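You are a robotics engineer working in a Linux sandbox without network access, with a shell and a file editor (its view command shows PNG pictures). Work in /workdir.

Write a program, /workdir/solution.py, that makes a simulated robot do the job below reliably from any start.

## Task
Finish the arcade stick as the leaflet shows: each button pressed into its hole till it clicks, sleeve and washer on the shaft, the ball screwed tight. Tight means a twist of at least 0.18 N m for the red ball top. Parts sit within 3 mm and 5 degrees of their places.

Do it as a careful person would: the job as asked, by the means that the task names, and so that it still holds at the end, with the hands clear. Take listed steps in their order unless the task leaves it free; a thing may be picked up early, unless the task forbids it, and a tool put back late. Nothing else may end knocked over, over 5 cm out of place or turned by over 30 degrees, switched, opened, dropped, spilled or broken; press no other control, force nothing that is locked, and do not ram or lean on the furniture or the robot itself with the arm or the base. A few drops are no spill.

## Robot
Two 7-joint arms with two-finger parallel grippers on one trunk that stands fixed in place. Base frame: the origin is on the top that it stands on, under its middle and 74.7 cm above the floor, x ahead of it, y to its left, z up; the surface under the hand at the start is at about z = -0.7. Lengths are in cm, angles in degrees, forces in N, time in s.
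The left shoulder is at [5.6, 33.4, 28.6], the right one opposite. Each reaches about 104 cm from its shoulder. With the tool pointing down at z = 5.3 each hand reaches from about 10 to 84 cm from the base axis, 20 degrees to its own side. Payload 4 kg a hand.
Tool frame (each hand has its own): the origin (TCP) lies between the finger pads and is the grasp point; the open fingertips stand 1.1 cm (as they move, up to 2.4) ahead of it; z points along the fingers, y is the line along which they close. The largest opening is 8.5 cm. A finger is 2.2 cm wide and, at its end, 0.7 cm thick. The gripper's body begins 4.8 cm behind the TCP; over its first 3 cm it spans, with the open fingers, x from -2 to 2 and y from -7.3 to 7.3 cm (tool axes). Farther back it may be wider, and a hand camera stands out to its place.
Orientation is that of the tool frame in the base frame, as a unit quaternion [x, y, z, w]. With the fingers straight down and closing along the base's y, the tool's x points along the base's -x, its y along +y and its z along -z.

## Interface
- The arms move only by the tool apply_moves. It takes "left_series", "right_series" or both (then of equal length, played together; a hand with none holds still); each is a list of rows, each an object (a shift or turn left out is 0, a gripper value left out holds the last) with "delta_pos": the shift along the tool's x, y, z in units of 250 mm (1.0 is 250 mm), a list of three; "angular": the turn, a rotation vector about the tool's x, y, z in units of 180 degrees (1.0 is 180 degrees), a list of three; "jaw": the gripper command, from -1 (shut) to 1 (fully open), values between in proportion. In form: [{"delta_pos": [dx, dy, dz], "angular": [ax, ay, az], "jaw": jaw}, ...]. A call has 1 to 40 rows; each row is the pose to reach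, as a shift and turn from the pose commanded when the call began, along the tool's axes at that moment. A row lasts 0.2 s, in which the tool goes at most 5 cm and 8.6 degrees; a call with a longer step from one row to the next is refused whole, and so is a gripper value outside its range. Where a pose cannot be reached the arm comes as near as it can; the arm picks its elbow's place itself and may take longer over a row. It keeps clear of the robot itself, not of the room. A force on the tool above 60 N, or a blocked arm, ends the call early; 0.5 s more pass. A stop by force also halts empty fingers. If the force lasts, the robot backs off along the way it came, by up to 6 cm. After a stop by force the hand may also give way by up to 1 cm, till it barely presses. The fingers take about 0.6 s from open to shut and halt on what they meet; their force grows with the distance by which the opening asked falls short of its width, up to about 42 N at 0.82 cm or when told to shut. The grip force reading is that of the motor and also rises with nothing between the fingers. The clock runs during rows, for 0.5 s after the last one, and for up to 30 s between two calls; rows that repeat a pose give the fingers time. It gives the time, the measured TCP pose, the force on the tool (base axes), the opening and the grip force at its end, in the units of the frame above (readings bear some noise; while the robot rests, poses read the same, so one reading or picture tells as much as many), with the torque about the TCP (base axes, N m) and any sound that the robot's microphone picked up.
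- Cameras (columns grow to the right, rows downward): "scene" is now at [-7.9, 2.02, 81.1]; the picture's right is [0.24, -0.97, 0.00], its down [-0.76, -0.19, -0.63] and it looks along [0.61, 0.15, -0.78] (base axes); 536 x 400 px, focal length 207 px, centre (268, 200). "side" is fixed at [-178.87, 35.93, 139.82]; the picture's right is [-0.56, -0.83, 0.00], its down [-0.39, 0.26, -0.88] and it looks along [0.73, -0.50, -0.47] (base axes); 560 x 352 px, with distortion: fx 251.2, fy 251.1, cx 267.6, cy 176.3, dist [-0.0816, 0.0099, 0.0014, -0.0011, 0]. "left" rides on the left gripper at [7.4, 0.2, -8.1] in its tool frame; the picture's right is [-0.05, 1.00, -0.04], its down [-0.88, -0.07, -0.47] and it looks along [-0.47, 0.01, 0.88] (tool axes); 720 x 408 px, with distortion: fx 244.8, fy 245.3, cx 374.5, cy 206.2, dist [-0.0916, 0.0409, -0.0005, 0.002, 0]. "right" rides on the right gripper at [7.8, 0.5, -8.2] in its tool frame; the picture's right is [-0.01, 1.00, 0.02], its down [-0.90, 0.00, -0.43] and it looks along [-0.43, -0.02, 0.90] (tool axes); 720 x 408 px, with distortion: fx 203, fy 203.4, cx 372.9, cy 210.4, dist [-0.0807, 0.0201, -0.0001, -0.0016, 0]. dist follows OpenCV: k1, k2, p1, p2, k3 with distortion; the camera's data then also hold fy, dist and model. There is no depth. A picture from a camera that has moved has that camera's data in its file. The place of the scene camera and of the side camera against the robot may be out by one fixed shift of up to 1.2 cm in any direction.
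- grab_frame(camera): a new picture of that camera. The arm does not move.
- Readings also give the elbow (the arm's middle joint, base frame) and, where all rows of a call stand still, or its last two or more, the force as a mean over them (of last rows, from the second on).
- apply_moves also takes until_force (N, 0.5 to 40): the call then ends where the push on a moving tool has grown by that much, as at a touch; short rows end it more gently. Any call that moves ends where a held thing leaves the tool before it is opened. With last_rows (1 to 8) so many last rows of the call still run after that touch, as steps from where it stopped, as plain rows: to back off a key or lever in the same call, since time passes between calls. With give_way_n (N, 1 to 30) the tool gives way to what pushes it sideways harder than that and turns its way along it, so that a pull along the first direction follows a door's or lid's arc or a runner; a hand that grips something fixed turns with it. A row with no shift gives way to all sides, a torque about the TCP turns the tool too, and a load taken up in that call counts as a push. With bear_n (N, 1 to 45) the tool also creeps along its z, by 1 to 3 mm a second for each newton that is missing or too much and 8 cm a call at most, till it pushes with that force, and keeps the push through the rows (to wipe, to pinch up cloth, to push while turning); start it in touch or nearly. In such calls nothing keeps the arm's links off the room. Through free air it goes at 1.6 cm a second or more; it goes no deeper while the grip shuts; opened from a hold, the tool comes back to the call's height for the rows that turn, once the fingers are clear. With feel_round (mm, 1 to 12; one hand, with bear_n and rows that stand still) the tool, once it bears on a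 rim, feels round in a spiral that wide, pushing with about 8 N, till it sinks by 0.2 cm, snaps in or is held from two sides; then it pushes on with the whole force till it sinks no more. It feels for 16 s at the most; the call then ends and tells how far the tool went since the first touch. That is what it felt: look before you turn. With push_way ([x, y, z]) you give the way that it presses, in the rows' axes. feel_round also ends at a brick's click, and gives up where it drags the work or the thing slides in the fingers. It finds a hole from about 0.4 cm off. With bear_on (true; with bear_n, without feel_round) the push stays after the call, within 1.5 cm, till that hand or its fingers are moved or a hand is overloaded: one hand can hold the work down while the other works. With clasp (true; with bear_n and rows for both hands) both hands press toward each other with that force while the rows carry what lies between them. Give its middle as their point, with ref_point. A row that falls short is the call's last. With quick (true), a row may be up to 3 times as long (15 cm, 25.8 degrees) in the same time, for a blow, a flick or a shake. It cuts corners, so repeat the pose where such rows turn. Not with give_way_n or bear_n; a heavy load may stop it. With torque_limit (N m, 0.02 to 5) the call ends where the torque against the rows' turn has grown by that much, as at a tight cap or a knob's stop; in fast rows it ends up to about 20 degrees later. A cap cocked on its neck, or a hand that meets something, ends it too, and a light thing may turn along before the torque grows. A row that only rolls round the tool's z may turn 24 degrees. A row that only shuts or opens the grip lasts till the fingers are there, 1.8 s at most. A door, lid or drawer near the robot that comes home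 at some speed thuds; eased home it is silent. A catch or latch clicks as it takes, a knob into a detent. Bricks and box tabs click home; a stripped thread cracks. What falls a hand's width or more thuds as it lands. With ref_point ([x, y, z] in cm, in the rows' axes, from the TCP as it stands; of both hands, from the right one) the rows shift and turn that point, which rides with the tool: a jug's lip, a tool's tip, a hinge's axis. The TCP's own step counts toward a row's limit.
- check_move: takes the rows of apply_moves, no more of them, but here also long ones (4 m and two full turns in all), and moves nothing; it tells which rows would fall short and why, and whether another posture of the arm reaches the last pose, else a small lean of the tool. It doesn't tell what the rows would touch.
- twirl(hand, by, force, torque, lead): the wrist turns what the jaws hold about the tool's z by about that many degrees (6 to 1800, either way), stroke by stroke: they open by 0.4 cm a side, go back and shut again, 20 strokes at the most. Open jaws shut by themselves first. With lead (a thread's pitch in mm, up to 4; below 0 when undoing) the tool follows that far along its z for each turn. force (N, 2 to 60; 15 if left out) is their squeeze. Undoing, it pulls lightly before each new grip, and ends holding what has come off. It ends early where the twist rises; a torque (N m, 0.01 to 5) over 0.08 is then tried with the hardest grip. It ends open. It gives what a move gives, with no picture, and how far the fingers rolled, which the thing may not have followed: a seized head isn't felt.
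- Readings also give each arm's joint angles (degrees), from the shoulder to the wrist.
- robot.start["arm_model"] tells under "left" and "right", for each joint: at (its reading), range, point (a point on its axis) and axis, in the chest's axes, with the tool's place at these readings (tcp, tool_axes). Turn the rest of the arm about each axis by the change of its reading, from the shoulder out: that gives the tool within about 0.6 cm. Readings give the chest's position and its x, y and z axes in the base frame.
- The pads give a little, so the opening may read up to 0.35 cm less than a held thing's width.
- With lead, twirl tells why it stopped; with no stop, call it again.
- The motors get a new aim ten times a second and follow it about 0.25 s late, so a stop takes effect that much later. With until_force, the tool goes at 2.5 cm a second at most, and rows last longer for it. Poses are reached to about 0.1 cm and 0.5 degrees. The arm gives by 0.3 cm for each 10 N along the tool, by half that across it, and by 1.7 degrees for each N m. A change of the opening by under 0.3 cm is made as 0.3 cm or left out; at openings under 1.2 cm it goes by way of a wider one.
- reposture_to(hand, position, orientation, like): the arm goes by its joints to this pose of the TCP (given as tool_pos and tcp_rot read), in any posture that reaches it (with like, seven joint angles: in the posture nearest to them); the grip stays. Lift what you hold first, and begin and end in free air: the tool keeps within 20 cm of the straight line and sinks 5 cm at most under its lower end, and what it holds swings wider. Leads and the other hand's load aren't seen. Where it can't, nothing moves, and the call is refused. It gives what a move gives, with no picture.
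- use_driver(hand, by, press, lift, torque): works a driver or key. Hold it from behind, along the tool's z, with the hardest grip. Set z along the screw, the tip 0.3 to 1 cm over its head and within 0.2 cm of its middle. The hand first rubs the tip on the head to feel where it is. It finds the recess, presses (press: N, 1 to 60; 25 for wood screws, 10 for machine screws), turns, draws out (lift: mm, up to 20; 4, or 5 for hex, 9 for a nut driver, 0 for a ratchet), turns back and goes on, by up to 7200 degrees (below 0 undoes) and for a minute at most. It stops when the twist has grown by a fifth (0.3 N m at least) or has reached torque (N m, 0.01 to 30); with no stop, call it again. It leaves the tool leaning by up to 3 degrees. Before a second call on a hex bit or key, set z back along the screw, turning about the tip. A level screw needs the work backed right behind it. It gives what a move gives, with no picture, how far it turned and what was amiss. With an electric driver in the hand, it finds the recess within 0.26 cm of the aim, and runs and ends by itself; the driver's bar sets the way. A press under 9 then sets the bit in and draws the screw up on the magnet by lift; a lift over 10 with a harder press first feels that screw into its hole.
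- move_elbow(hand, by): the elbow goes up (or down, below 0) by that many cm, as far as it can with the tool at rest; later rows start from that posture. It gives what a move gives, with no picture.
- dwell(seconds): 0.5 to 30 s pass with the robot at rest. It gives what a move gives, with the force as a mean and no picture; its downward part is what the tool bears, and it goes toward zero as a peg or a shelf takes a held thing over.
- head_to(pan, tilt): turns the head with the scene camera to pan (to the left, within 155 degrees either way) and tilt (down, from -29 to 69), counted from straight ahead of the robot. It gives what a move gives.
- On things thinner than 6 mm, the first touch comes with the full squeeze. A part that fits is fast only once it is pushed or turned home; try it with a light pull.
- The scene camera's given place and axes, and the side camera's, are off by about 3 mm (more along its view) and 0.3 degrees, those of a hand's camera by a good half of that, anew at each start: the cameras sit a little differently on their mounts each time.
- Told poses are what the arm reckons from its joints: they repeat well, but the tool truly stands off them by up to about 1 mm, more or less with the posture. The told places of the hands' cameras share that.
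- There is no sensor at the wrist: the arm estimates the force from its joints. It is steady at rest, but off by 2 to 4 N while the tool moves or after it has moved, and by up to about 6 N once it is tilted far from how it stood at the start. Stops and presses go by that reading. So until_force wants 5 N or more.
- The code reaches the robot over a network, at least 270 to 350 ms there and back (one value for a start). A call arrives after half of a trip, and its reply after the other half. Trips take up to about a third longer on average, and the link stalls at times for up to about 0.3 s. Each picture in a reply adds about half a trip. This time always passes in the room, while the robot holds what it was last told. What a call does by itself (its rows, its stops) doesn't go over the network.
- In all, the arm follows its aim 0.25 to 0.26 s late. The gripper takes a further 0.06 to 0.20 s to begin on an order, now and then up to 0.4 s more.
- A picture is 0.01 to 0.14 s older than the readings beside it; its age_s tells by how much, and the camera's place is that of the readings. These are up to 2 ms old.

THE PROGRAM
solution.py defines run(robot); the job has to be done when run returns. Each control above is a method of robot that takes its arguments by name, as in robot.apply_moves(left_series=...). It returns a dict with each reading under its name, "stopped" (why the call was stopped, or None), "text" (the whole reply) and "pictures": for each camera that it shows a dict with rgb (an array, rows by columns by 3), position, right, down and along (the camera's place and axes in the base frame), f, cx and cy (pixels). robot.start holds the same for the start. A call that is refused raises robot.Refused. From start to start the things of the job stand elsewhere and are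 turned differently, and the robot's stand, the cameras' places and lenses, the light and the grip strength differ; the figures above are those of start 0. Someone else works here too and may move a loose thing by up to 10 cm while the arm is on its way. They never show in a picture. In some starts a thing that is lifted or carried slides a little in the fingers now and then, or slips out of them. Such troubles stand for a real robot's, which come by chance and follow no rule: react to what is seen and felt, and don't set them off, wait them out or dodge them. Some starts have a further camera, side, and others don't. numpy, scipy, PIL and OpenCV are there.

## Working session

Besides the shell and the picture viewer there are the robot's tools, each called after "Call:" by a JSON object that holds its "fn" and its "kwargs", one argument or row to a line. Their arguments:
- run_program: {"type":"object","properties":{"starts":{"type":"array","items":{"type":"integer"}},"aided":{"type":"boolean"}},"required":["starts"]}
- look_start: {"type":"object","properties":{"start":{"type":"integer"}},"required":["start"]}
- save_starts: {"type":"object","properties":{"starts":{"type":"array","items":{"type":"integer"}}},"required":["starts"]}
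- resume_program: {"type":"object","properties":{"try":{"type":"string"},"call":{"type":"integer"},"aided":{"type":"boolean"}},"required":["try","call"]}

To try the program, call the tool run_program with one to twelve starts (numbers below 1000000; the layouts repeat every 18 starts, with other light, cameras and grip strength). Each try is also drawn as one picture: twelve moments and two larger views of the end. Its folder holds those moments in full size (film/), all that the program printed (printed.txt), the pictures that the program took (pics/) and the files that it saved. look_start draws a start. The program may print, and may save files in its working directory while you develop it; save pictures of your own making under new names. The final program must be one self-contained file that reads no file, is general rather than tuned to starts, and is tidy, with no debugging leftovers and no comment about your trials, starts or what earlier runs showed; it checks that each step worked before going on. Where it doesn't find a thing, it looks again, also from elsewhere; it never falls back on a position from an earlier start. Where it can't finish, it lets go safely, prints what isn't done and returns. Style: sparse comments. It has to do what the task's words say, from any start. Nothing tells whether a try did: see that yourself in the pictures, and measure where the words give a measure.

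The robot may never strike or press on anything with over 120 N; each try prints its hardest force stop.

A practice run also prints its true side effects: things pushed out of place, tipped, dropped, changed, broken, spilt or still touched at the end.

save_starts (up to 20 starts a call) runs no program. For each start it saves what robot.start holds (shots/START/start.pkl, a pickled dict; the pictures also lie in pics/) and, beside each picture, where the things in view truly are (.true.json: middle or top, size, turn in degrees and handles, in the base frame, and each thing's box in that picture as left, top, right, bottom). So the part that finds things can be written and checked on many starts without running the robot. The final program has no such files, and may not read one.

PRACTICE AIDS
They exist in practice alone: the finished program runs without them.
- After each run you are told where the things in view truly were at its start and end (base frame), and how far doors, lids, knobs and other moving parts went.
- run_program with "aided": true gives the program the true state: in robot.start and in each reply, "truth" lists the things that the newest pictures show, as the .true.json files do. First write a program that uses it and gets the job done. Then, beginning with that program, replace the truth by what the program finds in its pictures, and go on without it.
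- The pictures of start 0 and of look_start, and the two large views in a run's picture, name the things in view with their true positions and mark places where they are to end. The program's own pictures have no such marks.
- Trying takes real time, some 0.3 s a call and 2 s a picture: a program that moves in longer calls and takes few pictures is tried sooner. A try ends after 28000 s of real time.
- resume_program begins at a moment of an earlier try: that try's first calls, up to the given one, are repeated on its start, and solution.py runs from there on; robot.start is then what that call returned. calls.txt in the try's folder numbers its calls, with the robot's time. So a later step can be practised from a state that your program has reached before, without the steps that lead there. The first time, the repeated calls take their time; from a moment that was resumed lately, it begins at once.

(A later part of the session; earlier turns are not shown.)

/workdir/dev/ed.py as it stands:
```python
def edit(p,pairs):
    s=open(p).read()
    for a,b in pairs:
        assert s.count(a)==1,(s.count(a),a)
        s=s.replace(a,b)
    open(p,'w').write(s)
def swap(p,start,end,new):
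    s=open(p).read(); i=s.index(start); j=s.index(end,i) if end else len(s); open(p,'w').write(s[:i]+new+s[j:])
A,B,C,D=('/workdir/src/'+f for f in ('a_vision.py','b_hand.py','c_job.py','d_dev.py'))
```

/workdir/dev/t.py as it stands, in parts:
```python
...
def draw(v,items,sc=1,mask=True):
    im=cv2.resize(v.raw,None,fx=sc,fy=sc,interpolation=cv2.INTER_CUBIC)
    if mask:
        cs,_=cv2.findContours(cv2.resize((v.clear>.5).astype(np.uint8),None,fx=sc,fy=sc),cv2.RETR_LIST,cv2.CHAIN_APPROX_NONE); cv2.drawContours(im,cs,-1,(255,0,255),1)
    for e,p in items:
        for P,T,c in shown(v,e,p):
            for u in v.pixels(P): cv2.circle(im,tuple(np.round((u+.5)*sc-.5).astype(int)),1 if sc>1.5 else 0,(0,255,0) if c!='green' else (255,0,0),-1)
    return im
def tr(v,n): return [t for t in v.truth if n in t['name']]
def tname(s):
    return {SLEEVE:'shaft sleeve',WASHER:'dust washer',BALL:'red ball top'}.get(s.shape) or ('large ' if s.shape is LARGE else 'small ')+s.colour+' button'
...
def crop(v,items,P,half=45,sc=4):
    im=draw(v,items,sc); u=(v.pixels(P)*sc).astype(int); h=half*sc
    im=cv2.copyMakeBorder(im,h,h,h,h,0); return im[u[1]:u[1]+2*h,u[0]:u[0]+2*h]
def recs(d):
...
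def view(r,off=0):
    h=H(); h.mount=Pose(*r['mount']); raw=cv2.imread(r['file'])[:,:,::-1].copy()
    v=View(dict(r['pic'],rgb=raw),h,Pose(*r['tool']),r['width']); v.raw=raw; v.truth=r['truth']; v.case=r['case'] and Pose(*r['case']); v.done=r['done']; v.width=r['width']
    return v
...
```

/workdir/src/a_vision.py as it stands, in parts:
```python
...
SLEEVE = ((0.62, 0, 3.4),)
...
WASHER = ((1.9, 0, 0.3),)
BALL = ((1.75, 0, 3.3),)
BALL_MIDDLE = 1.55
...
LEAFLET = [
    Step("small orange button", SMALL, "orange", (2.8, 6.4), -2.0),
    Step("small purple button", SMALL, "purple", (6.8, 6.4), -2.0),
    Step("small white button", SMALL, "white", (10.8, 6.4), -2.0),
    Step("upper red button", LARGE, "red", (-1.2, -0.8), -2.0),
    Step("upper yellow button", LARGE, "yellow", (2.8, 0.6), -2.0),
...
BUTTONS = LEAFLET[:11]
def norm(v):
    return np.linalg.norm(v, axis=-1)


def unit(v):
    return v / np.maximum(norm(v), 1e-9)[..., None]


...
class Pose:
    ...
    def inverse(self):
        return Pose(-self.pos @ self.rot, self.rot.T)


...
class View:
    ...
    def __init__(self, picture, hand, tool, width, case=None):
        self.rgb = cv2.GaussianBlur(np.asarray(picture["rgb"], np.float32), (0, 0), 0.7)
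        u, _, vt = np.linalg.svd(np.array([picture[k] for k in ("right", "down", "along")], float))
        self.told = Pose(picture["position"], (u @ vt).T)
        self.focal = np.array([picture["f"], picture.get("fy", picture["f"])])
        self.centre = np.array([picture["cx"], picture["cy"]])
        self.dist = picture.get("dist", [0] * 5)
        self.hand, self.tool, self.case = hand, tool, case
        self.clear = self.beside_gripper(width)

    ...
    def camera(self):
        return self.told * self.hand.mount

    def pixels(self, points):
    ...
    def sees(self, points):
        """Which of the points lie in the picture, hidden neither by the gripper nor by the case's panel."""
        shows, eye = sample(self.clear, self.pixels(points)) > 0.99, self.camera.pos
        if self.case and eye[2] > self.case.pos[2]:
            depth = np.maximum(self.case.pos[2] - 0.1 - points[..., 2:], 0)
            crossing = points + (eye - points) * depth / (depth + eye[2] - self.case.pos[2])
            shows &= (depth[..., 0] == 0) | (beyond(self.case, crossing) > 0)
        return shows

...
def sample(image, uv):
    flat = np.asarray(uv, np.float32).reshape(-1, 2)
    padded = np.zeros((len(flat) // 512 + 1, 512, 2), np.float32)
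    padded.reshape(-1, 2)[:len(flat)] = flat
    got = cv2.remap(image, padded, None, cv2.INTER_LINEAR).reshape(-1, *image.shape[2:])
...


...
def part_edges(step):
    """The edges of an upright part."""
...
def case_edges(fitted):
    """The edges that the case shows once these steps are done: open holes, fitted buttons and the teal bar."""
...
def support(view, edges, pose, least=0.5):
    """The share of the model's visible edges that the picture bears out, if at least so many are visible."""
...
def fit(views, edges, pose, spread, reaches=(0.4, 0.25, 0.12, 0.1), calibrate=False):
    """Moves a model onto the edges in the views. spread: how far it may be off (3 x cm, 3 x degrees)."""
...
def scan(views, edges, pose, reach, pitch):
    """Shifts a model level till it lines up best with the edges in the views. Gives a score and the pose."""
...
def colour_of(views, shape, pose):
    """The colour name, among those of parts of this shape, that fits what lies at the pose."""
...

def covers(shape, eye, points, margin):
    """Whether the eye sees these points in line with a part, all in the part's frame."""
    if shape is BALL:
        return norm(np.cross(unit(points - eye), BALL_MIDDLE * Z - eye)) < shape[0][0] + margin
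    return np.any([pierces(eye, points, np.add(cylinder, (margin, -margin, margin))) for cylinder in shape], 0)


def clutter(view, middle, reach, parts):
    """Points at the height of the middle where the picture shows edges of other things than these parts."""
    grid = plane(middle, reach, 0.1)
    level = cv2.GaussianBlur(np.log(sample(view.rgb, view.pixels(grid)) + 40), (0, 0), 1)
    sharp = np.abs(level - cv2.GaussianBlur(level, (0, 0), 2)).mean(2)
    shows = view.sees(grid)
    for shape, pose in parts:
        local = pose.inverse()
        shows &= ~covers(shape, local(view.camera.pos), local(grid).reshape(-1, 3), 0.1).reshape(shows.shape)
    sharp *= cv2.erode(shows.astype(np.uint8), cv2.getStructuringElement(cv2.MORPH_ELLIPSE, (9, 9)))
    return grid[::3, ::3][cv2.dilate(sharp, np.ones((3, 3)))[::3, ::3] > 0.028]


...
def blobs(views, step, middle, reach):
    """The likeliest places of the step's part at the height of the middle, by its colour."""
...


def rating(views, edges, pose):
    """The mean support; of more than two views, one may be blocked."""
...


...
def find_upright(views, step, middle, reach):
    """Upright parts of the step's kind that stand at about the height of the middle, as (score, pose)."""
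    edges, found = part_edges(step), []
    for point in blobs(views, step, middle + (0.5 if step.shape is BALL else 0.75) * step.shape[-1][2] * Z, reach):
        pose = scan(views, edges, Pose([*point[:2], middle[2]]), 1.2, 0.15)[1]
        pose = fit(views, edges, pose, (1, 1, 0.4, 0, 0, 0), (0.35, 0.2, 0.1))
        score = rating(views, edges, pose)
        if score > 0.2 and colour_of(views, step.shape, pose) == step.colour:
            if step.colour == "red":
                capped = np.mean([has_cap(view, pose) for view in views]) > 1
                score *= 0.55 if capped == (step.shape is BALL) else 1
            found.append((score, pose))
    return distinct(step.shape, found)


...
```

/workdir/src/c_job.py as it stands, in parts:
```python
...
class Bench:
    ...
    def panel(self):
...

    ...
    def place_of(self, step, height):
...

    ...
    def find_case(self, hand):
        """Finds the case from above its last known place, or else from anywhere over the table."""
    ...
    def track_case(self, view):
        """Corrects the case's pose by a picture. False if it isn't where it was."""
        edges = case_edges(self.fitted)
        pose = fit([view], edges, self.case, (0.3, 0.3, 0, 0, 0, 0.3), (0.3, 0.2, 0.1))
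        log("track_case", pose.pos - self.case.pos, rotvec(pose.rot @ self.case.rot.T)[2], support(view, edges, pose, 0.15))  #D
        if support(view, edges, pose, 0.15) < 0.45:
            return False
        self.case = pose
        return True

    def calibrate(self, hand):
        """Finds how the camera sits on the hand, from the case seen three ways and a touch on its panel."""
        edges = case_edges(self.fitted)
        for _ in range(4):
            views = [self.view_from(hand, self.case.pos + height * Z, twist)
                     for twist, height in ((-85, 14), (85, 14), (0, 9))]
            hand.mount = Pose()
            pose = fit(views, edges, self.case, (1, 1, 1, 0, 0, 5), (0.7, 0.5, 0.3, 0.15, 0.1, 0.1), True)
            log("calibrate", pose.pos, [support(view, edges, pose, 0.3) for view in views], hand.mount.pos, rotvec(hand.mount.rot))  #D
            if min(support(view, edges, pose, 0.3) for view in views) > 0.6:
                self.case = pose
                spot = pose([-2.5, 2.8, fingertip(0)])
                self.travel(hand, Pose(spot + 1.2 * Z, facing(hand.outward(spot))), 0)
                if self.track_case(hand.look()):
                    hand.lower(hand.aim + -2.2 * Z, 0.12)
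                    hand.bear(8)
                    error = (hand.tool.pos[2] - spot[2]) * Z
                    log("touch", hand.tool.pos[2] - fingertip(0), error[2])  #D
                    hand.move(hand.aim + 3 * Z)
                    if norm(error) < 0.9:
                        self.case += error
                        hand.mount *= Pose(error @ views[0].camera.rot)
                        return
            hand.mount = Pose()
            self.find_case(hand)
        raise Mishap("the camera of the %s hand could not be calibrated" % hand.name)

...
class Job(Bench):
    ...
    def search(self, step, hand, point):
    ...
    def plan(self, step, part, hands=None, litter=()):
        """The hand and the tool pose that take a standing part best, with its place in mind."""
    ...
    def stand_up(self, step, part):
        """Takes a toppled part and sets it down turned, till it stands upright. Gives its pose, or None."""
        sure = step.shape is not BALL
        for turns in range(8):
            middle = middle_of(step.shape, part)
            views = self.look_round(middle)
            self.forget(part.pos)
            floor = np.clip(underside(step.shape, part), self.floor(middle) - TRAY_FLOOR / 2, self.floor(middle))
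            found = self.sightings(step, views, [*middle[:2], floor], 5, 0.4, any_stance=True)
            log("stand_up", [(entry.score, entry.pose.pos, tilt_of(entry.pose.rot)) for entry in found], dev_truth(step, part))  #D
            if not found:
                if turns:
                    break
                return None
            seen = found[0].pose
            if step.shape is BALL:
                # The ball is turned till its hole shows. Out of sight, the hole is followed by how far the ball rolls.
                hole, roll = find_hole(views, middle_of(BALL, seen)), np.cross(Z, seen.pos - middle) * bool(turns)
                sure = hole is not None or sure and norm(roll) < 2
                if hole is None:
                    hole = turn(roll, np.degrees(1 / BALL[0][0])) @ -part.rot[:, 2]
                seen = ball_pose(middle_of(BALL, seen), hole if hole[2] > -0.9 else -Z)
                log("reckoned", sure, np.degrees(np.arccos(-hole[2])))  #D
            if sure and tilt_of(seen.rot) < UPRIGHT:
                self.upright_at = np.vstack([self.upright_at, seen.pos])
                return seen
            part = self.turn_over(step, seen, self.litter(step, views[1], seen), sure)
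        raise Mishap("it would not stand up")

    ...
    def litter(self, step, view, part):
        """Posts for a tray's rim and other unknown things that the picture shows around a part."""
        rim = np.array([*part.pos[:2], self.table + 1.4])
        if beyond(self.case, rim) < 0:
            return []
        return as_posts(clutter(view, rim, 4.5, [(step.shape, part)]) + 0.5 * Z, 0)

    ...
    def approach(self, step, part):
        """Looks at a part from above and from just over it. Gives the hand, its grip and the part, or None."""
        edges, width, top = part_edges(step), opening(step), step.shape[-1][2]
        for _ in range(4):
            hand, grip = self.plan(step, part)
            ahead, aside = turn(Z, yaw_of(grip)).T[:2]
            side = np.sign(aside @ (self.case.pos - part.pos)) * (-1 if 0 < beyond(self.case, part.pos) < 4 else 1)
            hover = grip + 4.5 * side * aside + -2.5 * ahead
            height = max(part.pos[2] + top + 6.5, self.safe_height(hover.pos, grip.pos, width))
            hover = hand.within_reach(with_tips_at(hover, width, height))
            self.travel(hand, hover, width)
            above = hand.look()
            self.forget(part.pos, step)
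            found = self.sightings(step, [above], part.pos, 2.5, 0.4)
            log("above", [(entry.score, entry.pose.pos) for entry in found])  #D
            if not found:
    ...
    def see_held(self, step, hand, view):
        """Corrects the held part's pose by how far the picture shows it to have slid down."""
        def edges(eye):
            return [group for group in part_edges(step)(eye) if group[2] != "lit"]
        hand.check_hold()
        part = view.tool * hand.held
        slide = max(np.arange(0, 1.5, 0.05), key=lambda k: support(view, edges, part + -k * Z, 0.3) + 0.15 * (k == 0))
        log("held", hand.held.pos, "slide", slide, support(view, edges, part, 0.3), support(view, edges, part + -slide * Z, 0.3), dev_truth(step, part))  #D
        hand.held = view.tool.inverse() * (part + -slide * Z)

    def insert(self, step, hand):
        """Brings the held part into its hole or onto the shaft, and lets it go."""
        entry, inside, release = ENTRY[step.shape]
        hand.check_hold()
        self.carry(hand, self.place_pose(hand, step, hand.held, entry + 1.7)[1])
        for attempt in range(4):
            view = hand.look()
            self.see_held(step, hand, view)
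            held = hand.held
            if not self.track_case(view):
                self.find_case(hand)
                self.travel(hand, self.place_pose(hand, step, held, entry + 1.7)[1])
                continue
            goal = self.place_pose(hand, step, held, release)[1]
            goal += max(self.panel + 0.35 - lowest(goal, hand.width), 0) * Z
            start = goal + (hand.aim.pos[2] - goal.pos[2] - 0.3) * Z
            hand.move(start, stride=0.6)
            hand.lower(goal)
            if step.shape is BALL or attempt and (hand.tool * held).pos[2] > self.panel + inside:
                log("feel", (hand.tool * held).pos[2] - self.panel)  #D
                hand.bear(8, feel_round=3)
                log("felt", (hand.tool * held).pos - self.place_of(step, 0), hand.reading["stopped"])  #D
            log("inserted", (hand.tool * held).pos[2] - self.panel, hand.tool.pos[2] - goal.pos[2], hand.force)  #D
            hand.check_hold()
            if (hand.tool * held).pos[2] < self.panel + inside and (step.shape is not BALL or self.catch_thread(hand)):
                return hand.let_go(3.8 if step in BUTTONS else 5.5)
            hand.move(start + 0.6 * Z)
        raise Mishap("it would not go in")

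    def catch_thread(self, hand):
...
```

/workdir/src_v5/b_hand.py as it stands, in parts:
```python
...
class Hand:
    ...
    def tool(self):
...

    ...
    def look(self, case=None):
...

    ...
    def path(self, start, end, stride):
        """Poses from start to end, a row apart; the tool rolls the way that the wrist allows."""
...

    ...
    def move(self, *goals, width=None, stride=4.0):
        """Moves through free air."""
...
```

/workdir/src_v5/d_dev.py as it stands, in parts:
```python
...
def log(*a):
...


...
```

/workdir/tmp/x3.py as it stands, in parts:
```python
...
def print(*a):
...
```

```bash
cd /workdir && cat dev/t.py; grep -E 'calibrate|touch' runs/032_start180015/log.txt | cut -c1-200; grep -E 'track_case|near' runs/032_start180015/log.txt | sed 's/size \[[^]]*\].*//' | awk '/track/{printf "T%s ", $NF} /near/{print ""; printf "%s | ", $0}' | cut -c1-170; echo; sed -n '/===== small white/,/===== upper red/p' runs/032_start540008/log.txt | sed 's/size \[[^]]*\]//; s/foot_top_z//' | cut -c1-150 | head -32
```

```text
import sys,pickle,glob,cv2,numpy as np,time
sys.path.insert(0,'/workdir/dev'); sys.path.insert(0,'/workdir/src')
from mont import mont
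from a_vision import *
import a_vision
a_vision.log=lambda *a: LOG.append(a)
LOG=[]
np.set_printoptions(precision=2,suppress=True,linewidth=170)
class H:
    def __init__(s): s.mount=Pose()
def load(d):
    S=pickle.load(open(d+'/shots.pkl','rb')); hs={'left':H(),'right':H()}; V=[]
    for s in S:
        h=s['cam']
        if h not in hs: V.append(None); continue
        r=s['read']; v=View(s['pic'],hs[h],Pose(r[h+'_tool_pos'],Rotation.from_quat(r[h+'_tcp_rot']).as_matrix()),r[h+'_width'])
        v.truth=s['truth']; v.raw=s['pic']['rgb']; v.tag=s['tag']; V.append(v)
    return V
def draw(v,items,sc=1,mask=True):
    im=cv2.resize(v.raw,None,fx=sc,fy=sc,interpolation=cv2.INTER_CUBIC)
    if mask:
        cs,_=cv2.findContours(cv2.resize((v.clear>.5).astype(np.uint8),None,fx=sc,fy=sc),cv2.RETR_LIST,cv2.CHAIN_APPROX_NONE); cv2.drawContours(im,cs,-1,(255,0,255),1)
    for e,p in items:
        for P,T,c in shown(v,e,p):
            for u in v.pixels(P): cv2.circle(im,tuple(np.round((u+.5)*sc-.5).astype(int)),1 if sc>1.5 else 0,(0,255,0) if c!='green' else (255,0,0),-1)
    return im
def tr(v,n): return [t for t in v.truth if n in t['name']]
def tname(s):
    return {SLEEVE:'shaft sleeve',WASHER:'dust washer',BALL:'red ball top'}.get(s.shape) or ('large ' if s.shape is LARGE else 'small ')+s.colour+' button'
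KINDS=list({(s.shape,s.colour):s for s in LEAFLET}.values())
def calib(V):
    E=case_edges([])
    for idx in((4,5,6),(11,12,13)):
        T=tr(V[idx[2]],'case')[0]; vs=[V[i] for i in idx if tr(V[i],'case')[0]['centre']==T['centre']]
        q=fit(vs,E,Pose(T['centre'],turn(Z,T['yaw'])),(1,1,1,0,0,5),(.7,.5,.3,.15,.1,.1),calibrate=True)
        vs[0].hand.mount*=Pose(Z*(T['centre'][2]+.1-q.pos[2])@vs[0].camera.rot)
    return T['centre'][2]-4.4
def crop(v,items,P,half=45,sc=4):
    im=draw(v,items,sc); u=(v.pixels(P)*sc).astype(int); h=half*sc
    im=cv2.copyMakeBorder(im,h,h,h,h,0); return im[u[1]:u[1]+2*h,u[0]:u[0]+2*h]
def recs(d):
    R={}; F=sorted([f for f in glob.glob(d+'/pics/*.png') if '/000_' not in f],key=lambda f:int(f.split('/')[-1].split('_')[0]))
    with open(d+'/views.pkl','rb') as f:
        while True:
            try: r=pickle.load(f); r['file']=F[len(R)] if len(R)<len(F) else None; R[r['n']]=r
            except EOFError:
                if len(F)>len(R):
                    for r,f in zip(R.values(),F[len(F)-len(R):]): r['file']=f
                return R
def view(r,off=0):
    h=H(); h.mount=Pose(*r['mount']); raw=cv2.imread(r['file'])[:,:,::-1].copy()
    v=View(dict(r['pic'],rgb=raw),h,Pose(*r['tool']),r['width']); v.raw=raw; v.truth=r['truth']; v.case=r['case'] and Pose(*r['case']); v.done=r['done']; v.width=r['width']
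    return v
def marks(v,items,sc=2):
    im=draw(v,[],sc)
    for e,p in items:
        for P,T,c in shown(v,e,p):
            o,w,rate=v.match(P,T,c,.15); uv,n=v.project(P,T)
            for u,k,oo,ww in zip(uv,n,o,w):
                f=lambda x:tuple(np.round((x+.5)*sc-.5).astype(int))
                if ww>0: cv2.line(im,f(u),f(u+k*oo),(255,0,0),1)
                cv2.circle(im,f(u),0 if sc<4 else 1,(0,255,0) if ww>0 else (0,0,255),-1)
    return im
25 71s calibrate [51.14 -2.36 3.37] [0.92 0.96 0.95] [-0.15 0.13 0.05] [0.50 0.12 0.08]
29 80s touch 3.50 0.13
46 130s calibrate [51.39 -2.31 3.53] [0.98 0.98 0.98] [0.05 0.05 0.04] [-0.00 0.08 0.02]
50 139s touch 3.65 0.11
T0.95 T0.98 
64 172s near [70.49 -14.90 -0.22] [0.00 0.01 0.01] [0.84 0.81] TRUTH-est [0.01 -0.00 -0.13]  | T0.96 T0.90 
89 214s near [63.49 -19.97 -0.33] [0.01 -0.00 -0.10] [0.81 0.78] TRUTH-est [0.01 -0.03 -0.02]  | T0.75 T0.85 
113 255s near [60.11 -23.09 -0.28] [-0.02 -0.02 -0.08] [0.80 0.76] TRUTH-est [-0.01 -0.01 -0.07]  | T0.71 T0.81 
137 306s near [28.90 11.66 -0.37] [-0.01 0.00 -0.07] [0.78 0.72] TRUTH-est [0.20 -0.06 0.02]  | T0.78 T0.69 
161 357s near [31.16 18.30 -0.27] [-0.06 -0.02 -0.10] [0.80 0.78] TRUTH-est [-0.06 0.00 -0.08]  | T0.80 T0.83 
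185 398s near [22.82 16.06 -0.10] [0.09 0.08 0.37] [0.74 0.72] TRUTH-est [-0.12 -0.06 -0.25]  | T0.73 T0.80 
209 446s near [45.53 18.65 -0.83] [0.04 -0.09 0.17] [0.64 0.67] TRUTH-est [0.17 0.15 -0.02]  | T0.60 T0.56 T0.69 
237 499s near [19.04 9.09 -0.28] [-0.05 -0.02 -0.09] [0.72 0.71] TRUTH-est [-0.04 -0.09 -0.07]  | T0.73 T0.76 
261 548s near [24.44 6.69 -0.36] [0.08 -0.01 0.16] [0.74 0.72] TRUTH-est [0.26 -0.09 0.01]  | T0.59 T0.69 
285 601s near [24.74 21.52 -0.38] [-0.08 -0.06 -0.20] [0.75 0.82] TRUTH-est [-0.04 -0.02 0.03]  | T0.61 T0.73 
309 652s near [31.53 24.93 -0.36] [0.10 -0.13 0.28] [0.60 0.71] TRUTH-est [0.17 0.07 0.01]  | T0.43 T0.44 T0.44 T0.43 T0.74 
350 735s near [31.52 25.00 -0.35] [0.05 -0.09 0.21] [0.55 0.66] TRUTH-est [0.18 0.10 0.00]  | T0.47 T0.67 
374 784s near [61.20 -28.02 -0.35] [0.04 0.05 0.12] [0.80 0.81] TRUTH-est [-0.00 0.02 -0.05]  | T0.88 T0.88 
391 816s near [69.33 -24.72 0.45] [0.06 0.06 0.18] [0.90 0.90] TRUTH-est [-0.03 0.02 0.00]  | T0.88 T0.86 
409 850s near [75.05 -21.38 -0.25] [0.03 0.07 0.23] [0.87 0.79] TRUTH-est [0.05 -0.02 -0.10]  | T0.87 T0.81 T0.87 T0.82 

107 232s ===== small white button
107 232s candidates [[0.99 [77.55 -10.73 -0.20]]]
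107 232s plan right 1.18 twist 0.00 z [0.29 0.09 -0.95] gap 4.61 9.00 strain 0.01
110 237s above []
115 243s search [[0.93 [77.60 -10.68 -0.28] 0.00]]
115 243s plan right 1.18 twist 0.00 z [0.29 0.09 -0.95] gap 4.54 9.00 strain 0.01
117 261s above []
122 274s search []
126 294s search []
131 318s search [[0.54 [77.64 -10.62 -0.49] 0.00]]
131 318s plan right 1.19 twist 0.00 z [0.29 0.09 -0.95] gap 4.55 9.00 strain 0.01
133 337s above []
138 345s search [[0.26 [77.63 -10.64 -0.41] 0.00] [0.15 [35.52 12.75 0.73] 81.14]]
138 345s plan right 1.19 twist 0.00 z [0.29 0.09 -0.95] gap 4.53 9.00 strain 0.01
140 364s above []
153 395s stand_up [] TRUTH-est [40.54 -24.09 0.32]  tilt 0  [-0.40 2.90]
158 406s search [[0.11 [77.65 -10.62 -0.42] 0.00]]
158 406s plan right 1.19 twist 0.00 z [0.29 0.09 -0.95] gap 4.55 9.00 strain 0.01
160 425s above [[0.43 [77.46 -10.25 -0.35]]]
160 425s plan right 2.36 twist 10.04 z [0.27 0.14 -0.95] gap 4.98 0.15 strain 0.01
162 428s near [77.58 -10.69 -0.25] [0.12 -0.44 0.10] [0.86 0.84] TRUTH-est [0.02 -0.11 -0.10]  tilt 0  [-0.40 2.90]
162 428s rivals 0.85 [[0.41 77.33]]
166 434s held [-0.71 -0.01 3.35] slide 0.00 0.68 0.68 TRUTH-est [-0.00 -0.07 -0.01]  tilt 0  [-0.40 2.90]
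170 443s held [-0.71 -0.01 3.35] slide 0.40 0.46 0.67 TRUTH-est [-0.03 -0.06 -0.24]  tilt 1  [5.10 8.50]
170 443s track_case [0.01 -0.00 -0.00] 0.11 0.90
172 447s inserted -0.82 0.05 [-0.90 -0.90 -1.20]
175 450s track_case [-0.01 0.00 -0.00] -0.03 0.88
175 450s in_place 0.92 [0.02 0.01 0.26] white TRUTH-est [0.07 -0.01 0.10]  tilt 0  [1.70 5.00]
178 456s press 0.26 [-2.90 -2.20 0.50]
179 458s pressed 0.08 [-6.60 -5.90 18.90] True
180 460s ===== upper red button
```

```bash
cd /workdir && cat dev/mont.py; cat > tmp/v1.py <<'EOF'
import sys; sys.path.insert(0,'/workdir/dev')
from t import *
R=recs('runs/032_start540008'); ims=[]
st=LEAFLET[2]
for n in (110,160,162):
    v=view(R[n]); T=tr(v,'small white')[0]; p=Pose(np.array(T['centre'])-1.65*Z)
    e=part_edges(st); q=fit([v],e,p,(.3,.3,.2,0,0,0))
    print(n,support(v,e,p),support(v,e,q),q.pos-p.pos,colour_of([v],st.shape,q),[(s,pp.pos) for s,pp in find_upright([v],st,p.pos,2.5)],blobs([v],st,p.pos+2.3*Z,2.5))
    ims.append(crop(v,[(e,q)],np.array(T['centre']),45,4))
R=recs('runs/032_start180015')
for n,k in ((309,10),(261,8),(209,6)):
    st=LEAFLET[k]; v=view(R[n]); T=min(tr(v,tname(st)),key=lambda t:norm(t['centre']-v.tool.pos)); p=Pose(np.array(T['centre'])-1.65*Z)
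    ims.append(crop(v,[(part_edges(st),p)],np.array(T['centre']),45,4))
im=np.vstack([np.hstack(ims[:3]),np.hstack(ims[3:])]); cv2.imwrite('tmp/o1.png',im[:,:,::-1])
v=view(R[317]); cv2.imwrite('tmp/o2.png',draw(v,[(case_edges(BUTTONS[:10]),v.case)],2)[:,:,::-1]); print(R[317]['pic'])
EOF
python3 tmp/v1.py
```

```text
import sys,pickle,cv2,numpy as np
def mont(ims,cols,path):
    h=max(i.shape[0] for i in ims); w=max(i.shape[1] for i in ims)
    rows=(len(ims)+cols-1)//cols
    M=np.zeros((rows*h,cols*w,3),np.uint8)
    for k,i in enumerate(ims):
        if i.ndim==2: i=np.dstack([i]*3)
        M[k//cols*h:k//cols*h+i.shape[0],k%cols*w:k%cols*w+i.shape[1]]=i
    cv2.imwrite(path,M[:,:,::-1])
if __name__=='__main__':
    S=pickle.load(open(sys.argv[1]+'/shots.pkl','rb'))
    sc=float(sys.argv[2]); cols=int(sys.argv[3]); out=sys.argv[4]
    mont([cv2.resize(S[int(i)]['pic']['rgb'],None,fx=sc,fy=sc,interpolation=cv2.INTER_CUBIC) for i in sys.argv[5:]],cols,'tmp/'+out+'.png')
110 0.6501789399352595 0.869138034865788 [-0.03  0.09  0.01] white [(np.float64(0.3973621581546934), array([ 77.41, -10.28,  -0.35]))] [[ 77.6  -10.55   1.95]]
160 0.6770633036923195 0.8553567241862522 [-0.03  0.07  0.02] white [(np.float64(0.4206748558016406), array([ 77.46, -10.23,  -0.29]))] [[ 77.6  -10.55   1.95]]
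162 0.5691762066238808 0.8369067233857619 [-0.02  0.11  0.05] white [(np.float64(0.8566874990889135), array([ 77.6 , -10.68,  -0.21]))] [[ 77.6  -10.55   1.95]]
{'position': array([70.99,  4.04, 15.28]), 'right': array([ 0.03, -1.  , -0.01]), 'down': array([-0.79, -0.03,  0.61]), 'along': array([-0.61, -0.01, -0.79]), 'f': 200.5, 'cx': 351.9, 'cy': 201.2, 'fy': 199.7, 'dist': array([-0.06,  0.02, -0.  , -0.  ,  0.  ]), 'model': 'radial', 'age_s': 0.031}
```

View /workdir/tmp/o1.png

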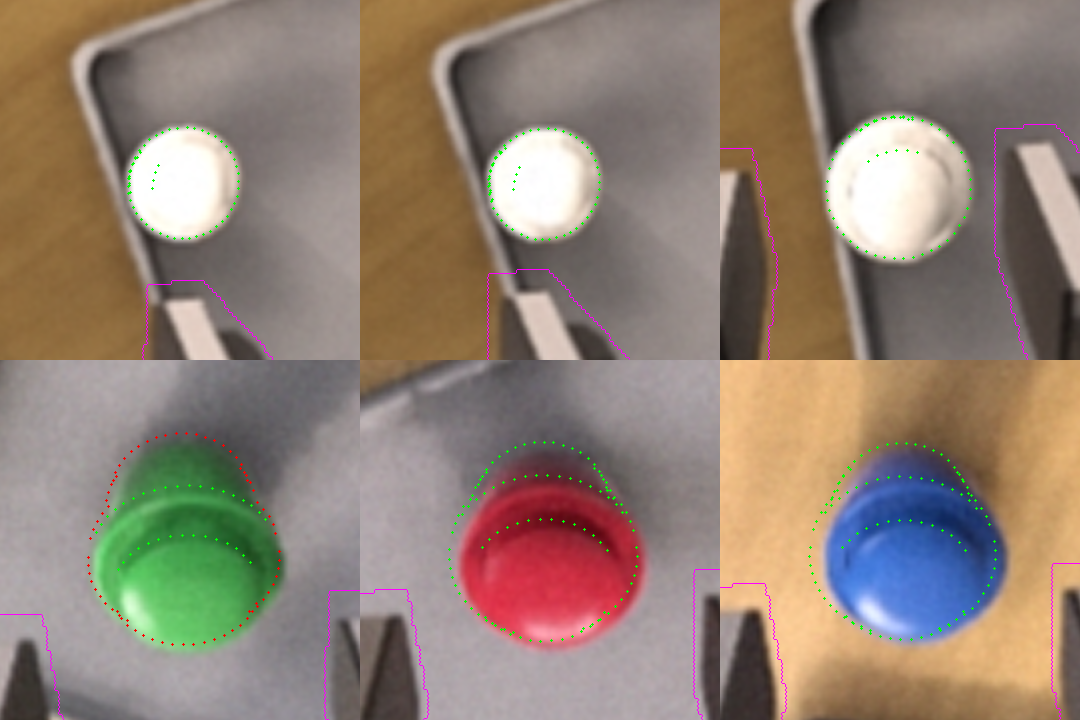

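View /workdir/tmp/o2.png

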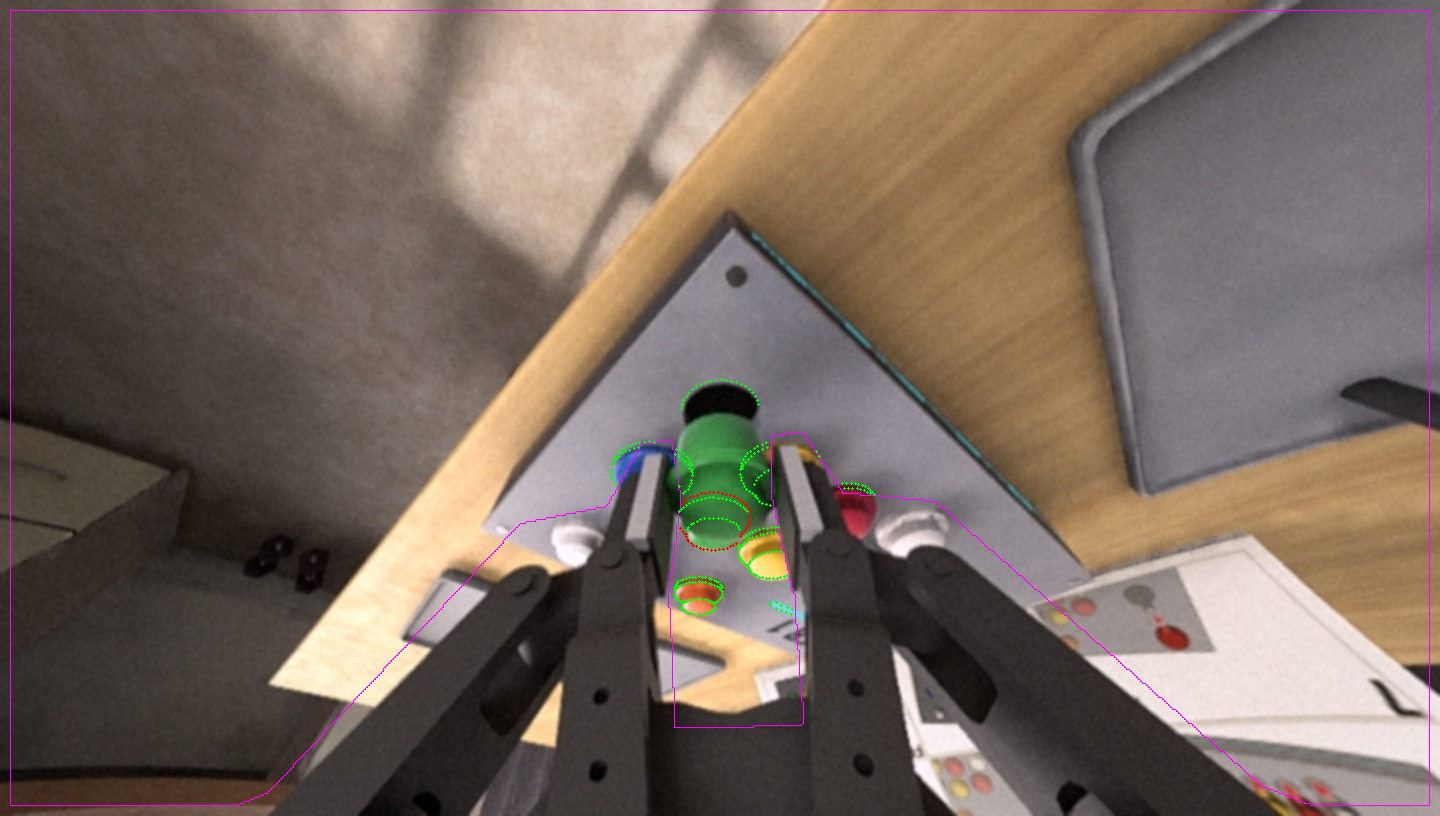

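```bash
cd /workdir && cat > tmp/e4.py <<'EOF'
import sys; sys.path.insert(0,'/workdir/dev')
from ed import *
edit(A,[('''        self.hand, self.tool, self.case = hand, tool, case
''','''        self.hand, self.tool, self.case, self.load = hand, tool, case, None
'''),
('''        """Which of the points lie in the picture, hidden neither by the gripper nor by the case's panel."""
        shows, eye = sample(self.clear, self.pixels(points)) > 0.99, self.camera.pos
''','''        """Which of the points lie in the picture and are not hidden by the gripper, its load or the case's panel."""
        shows, eye = sample(self.clear, self.pixels(points)) > 0.99, self.camera.pos
        if self.load:
            shows &= ~covers(*self.load, eye, points)
'''),
('''def covers(shape, eye, points, margin):
    """Whether the eye sees these points in line with a part, all in the part's frame."""
    if shape is BALL:
        return norm(np.cross(unit(points - eye), BALL_MIDDLE * Z - eye)) < shape[0][0] + margin
''','''def covers(shape, pose, eye, points, margin=0.1):
    """Whether the eye sees these points in line with a part."""
    eye, points = pose.inverse()(eye), pose.inverse()(points)
    if shape is BALL:
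        return norm(np.cross(unit(points - eye), BALL_MIDDLE * Z - eye)) < shape[0][0] + margin
'''),
('''def clutter(view, middle, reach, parts):
    """Points at the height of the middle where the picture shows edges of other things than these parts."""
''','''def clutter(view, middle, reach, shape, pose):
    """Points at the height of the middle where the picture shows edges of other things than this part."""
'''),
('''    shows = view.sees(grid)
    for shape, pose in parts:
        local = pose.inverse()
        shows &= ~covers(shape, local(view.camera.pos), local(grid).reshape(-1, 3), 0.1).reshape(shows.shape)
''','''    shows = view.sees(grid) & ~covers(shape, pose, view.camera.pos, grid.reshape(-1, 3)).reshape(sharp.shape)
'''),
('''        pose = scan(views, edges, Pose([*point[:2], middle[2]]), 1.2, 0.15)[1]
        pose = fit(views, edges, pose, (1, 1, 0.4, 0, 0, 0), (0.35, 0.2, 0.1))
        score = rating(views, edges, pose)
''','''        guess = Pose([*point[:2], middle[2]])
        poses = [fit(views, edges, pose, (1, 1, 0.4, 0, 0, 0), (0.35, 0.2, 0.1))
                 for pose in (guess, scan(views, edges, guess, 1.2, 0.15)[1])]
        score, pose = max(((rating(views, edges, pose), pose) for pose in poses), key=lambda entry: entry[0])
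''')])
edit(C,[('clutter(view, rim, 4.5, [(step.shape, part)])','clutter(view, rim, 4.5, step.shape, part)'),
('''        hand.held = view.tool.inverse() * (part + -slide * Z)
''','''        part += -slide * Z
        hand.held, view.load = view.tool.inverse() * part, (step.shape, part)
'''),
('''        for _ in range(4):
            hand, grip = self.plan(step, part)
''','''        for again, offset in enumerate((4.5, 1.5, 3.0, 0.0)):
            hand, grip = self.plan(step, part)
'''),
('grip + 4.5 * side * aside','grip + offset * side * aside'),
('''            if not found:
                return None
            part = found[0].pose
''','''            if not found:
                if again:
                    break
                continue
            part = found[0].pose
'''),
('''        for attempt in range(4):
            view = hand.look()
''','''        confirmed = False
        for attempt in range(5):
            view = hand.look()
'''),
('''            held = hand.held
            if not self.track_case(view):
                self.find_case(hand)
''','''            held, expected = hand.held, self.place_of(step, 0)
            if not self.track_case(view) and not confirmed:
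                self.find_case(hand)
                confirmed = norm(self.place_of(step, 0) - expected) < 0.3
'''),
('''            hand.move(start + 0.6 * Z)
''','''            hand.move(start + 0.6 * Z)
            confirmed = False
'''),
])
EOF
python3 tmp/e4.py; cat > tmp/v2.py <<'EOF'
import sys,re; sys.path.insert(0,'/workdir/dev')
from t import *
from multiprocessing import Pool
def one(d):
    R=recs(d); out=[]; ab=[]; held=None
    for l in open(d+'/log.txt'):
        w=l.split(); n=int(w[0])
        if w[2]=='held' : held=(n,np.array([float(x) for x in re.search(r'\[(.*?)\]',l).group(1).split()]),float(l.split('slide')[1].split()[0]))
        if w[2]=='track_case' and held and held[0]==n:
            v=view(R[n]); st=LEAFLET[v.done]; case=v.case; v.case=None
            e=case_edges(BUTTONS[:v.done]); v.load=(st.shape,Pose(v.tool(held[1])-held[2]*Z))
            res=[]
            for sh in ((0,0,0),(1.0,.5,0),(-2,3,0),(4,0,0),(0,4.3,0)):
                p=fit([v],e,case+case.rot@sh,(.3,.3,0,0,0,.3),(.3,.2,.1)); res.append([support(v,e,p,k) for k in (.15,.1)])
            out.append((d[5:],n,float(w[-1]),*res[0],*np.max(res[1:],0)))
        if w[2]=='above':
            v=view(R[n]); st=LEAFLET[v.done]; T=tr(v,tname(st))
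            if not T: continue
            T=min(T,key=lambda t:norm(t['centre']-v.tool.pos)); p=np.array(T['centre'])-{SLEEVE:1.7,WASHER:.15}.get(st.shape,1.65)*Z
            if norm((p-v.tool.pos)[:2])>7: continue
            f=find_upright([v],st,p,2.5); m=re.search(r'\[\[([\d.]+)',l)
            ab.append((d[5:],n,st.name,float(m.group(1)) if m else 0,round(f[0][0],2) if f else 0,round(norm((f[0][1].pos-p)[:2]),2) if f else 9))
    return out,ab
if __name__=='__main__':
    r=Pool(4).map(one,sorted(glob.glob('runs/029_*')+glob.glob('runs/030_*')+glob.glob('runs/032_*')))
    o=sum((x[0] for x in r),[]); ab=sum((x[1] for x in r),[])
    a=np.array([x[2:] for x in o]); print(len(a)); print(np.percentile(a,[0,1,5,50,95,99,100],axis=0))
    for x in sorted(o,key=lambda x:x[3])[:6]: print(x[:2],np.array(x[2:]))
    print(len(ab))
    for x in sorted(ab,key=lambda x:x[4])[:8]: print(*x)
    for x in sorted(ab,key=lambda x:-x[5])[:6]: print(*x)
EOF
nproc; time OMP_NUM_THREADS=1 python3 tmp/v2.py
```

```text
2
449
[[0.43 0.47 0.61 0.09 0.09]
 [0.47 0.65 0.66 0.11 0.11]
 [0.62 0.72 0.72 0.13 0.13]
 [0.8  0.85 0.85 0.22 0.22]
 [0.94 0.96 0.96 0.46 0.46]
 [0.96 0.97 0.97 0.78 0.78]
 [0.97 0.97 0.97 0.92 0.92]]
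('032_start540008', 295) [0.47 0.47 0.71 0.18 0.27]
('030_start77', 384) [0.61 0.61 0.61 0.57 0.57]
('029_start67', 209) [0.47 0.61 0.61 0.15 0.15]
('029_start67', 184) [0.49 0.62 0.62 0.18 0.18]
('032_start180015', 332) [0.43 0.64 0.64 0.19 0.19]
('032_start180015', 317) [0.43 0.66 0.66 0.13 0.13]
446
030_start79 302 lower green button 0.58 0.57 0.08
032_start180015 348 lower green button 0.62 0.62 0.24
032_start180004 302 lower green button 0.64 0.64 0.04
032_start180015 307 lower green button 0.64 0.64 0.23
032_start540000 307 lower green button 0.65 0.65 0.09
030_start73 188 upper green button 0.77 0.66 0.06
029_start63 324 sleeve 0.66 0.67 0.05
029_start64 295 lower green button 0.67 0.67 0.02
029_start64 173 upper green button 0.76 0.77 4.83
032_start180010 187 upper green button 0.77 0.77 4.71
032_start180015 259 lower red button 0.76 0.76 0.36
032_start180004 326 sleeve 0.74 0.73 0.24
032_start180015 348 lower green button 0.62 0.62 0.24
032_start180004 343 washer 0.94 0.95 0.23
real	1m22.685s
user	2m42.835s
sys	0m0.606s
```

```bash
cd /workdir && sed -i 's/support(view, edges, pose, 0.15)/support(view, edges, pose, 0.1)/' src/c_job.py && grep -n 'pose, 0.1)' src/c_job.py | cut -c1-90 && python3 dev/build.py final && python3 tmp/unused.py && awk 'length>120{print FILENAME": "FNR": "length}' solution.py; python3 dev/build.py
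```

```text
235:        log("track_case", pose.pos - self.case.pos, rotvec(pose.rot @ self.case.rot.T)
236:        if support(view, edges, pose, 0.1) < 0.45:
1596 lines
unused []
attrs never read set()
1693 lines
```

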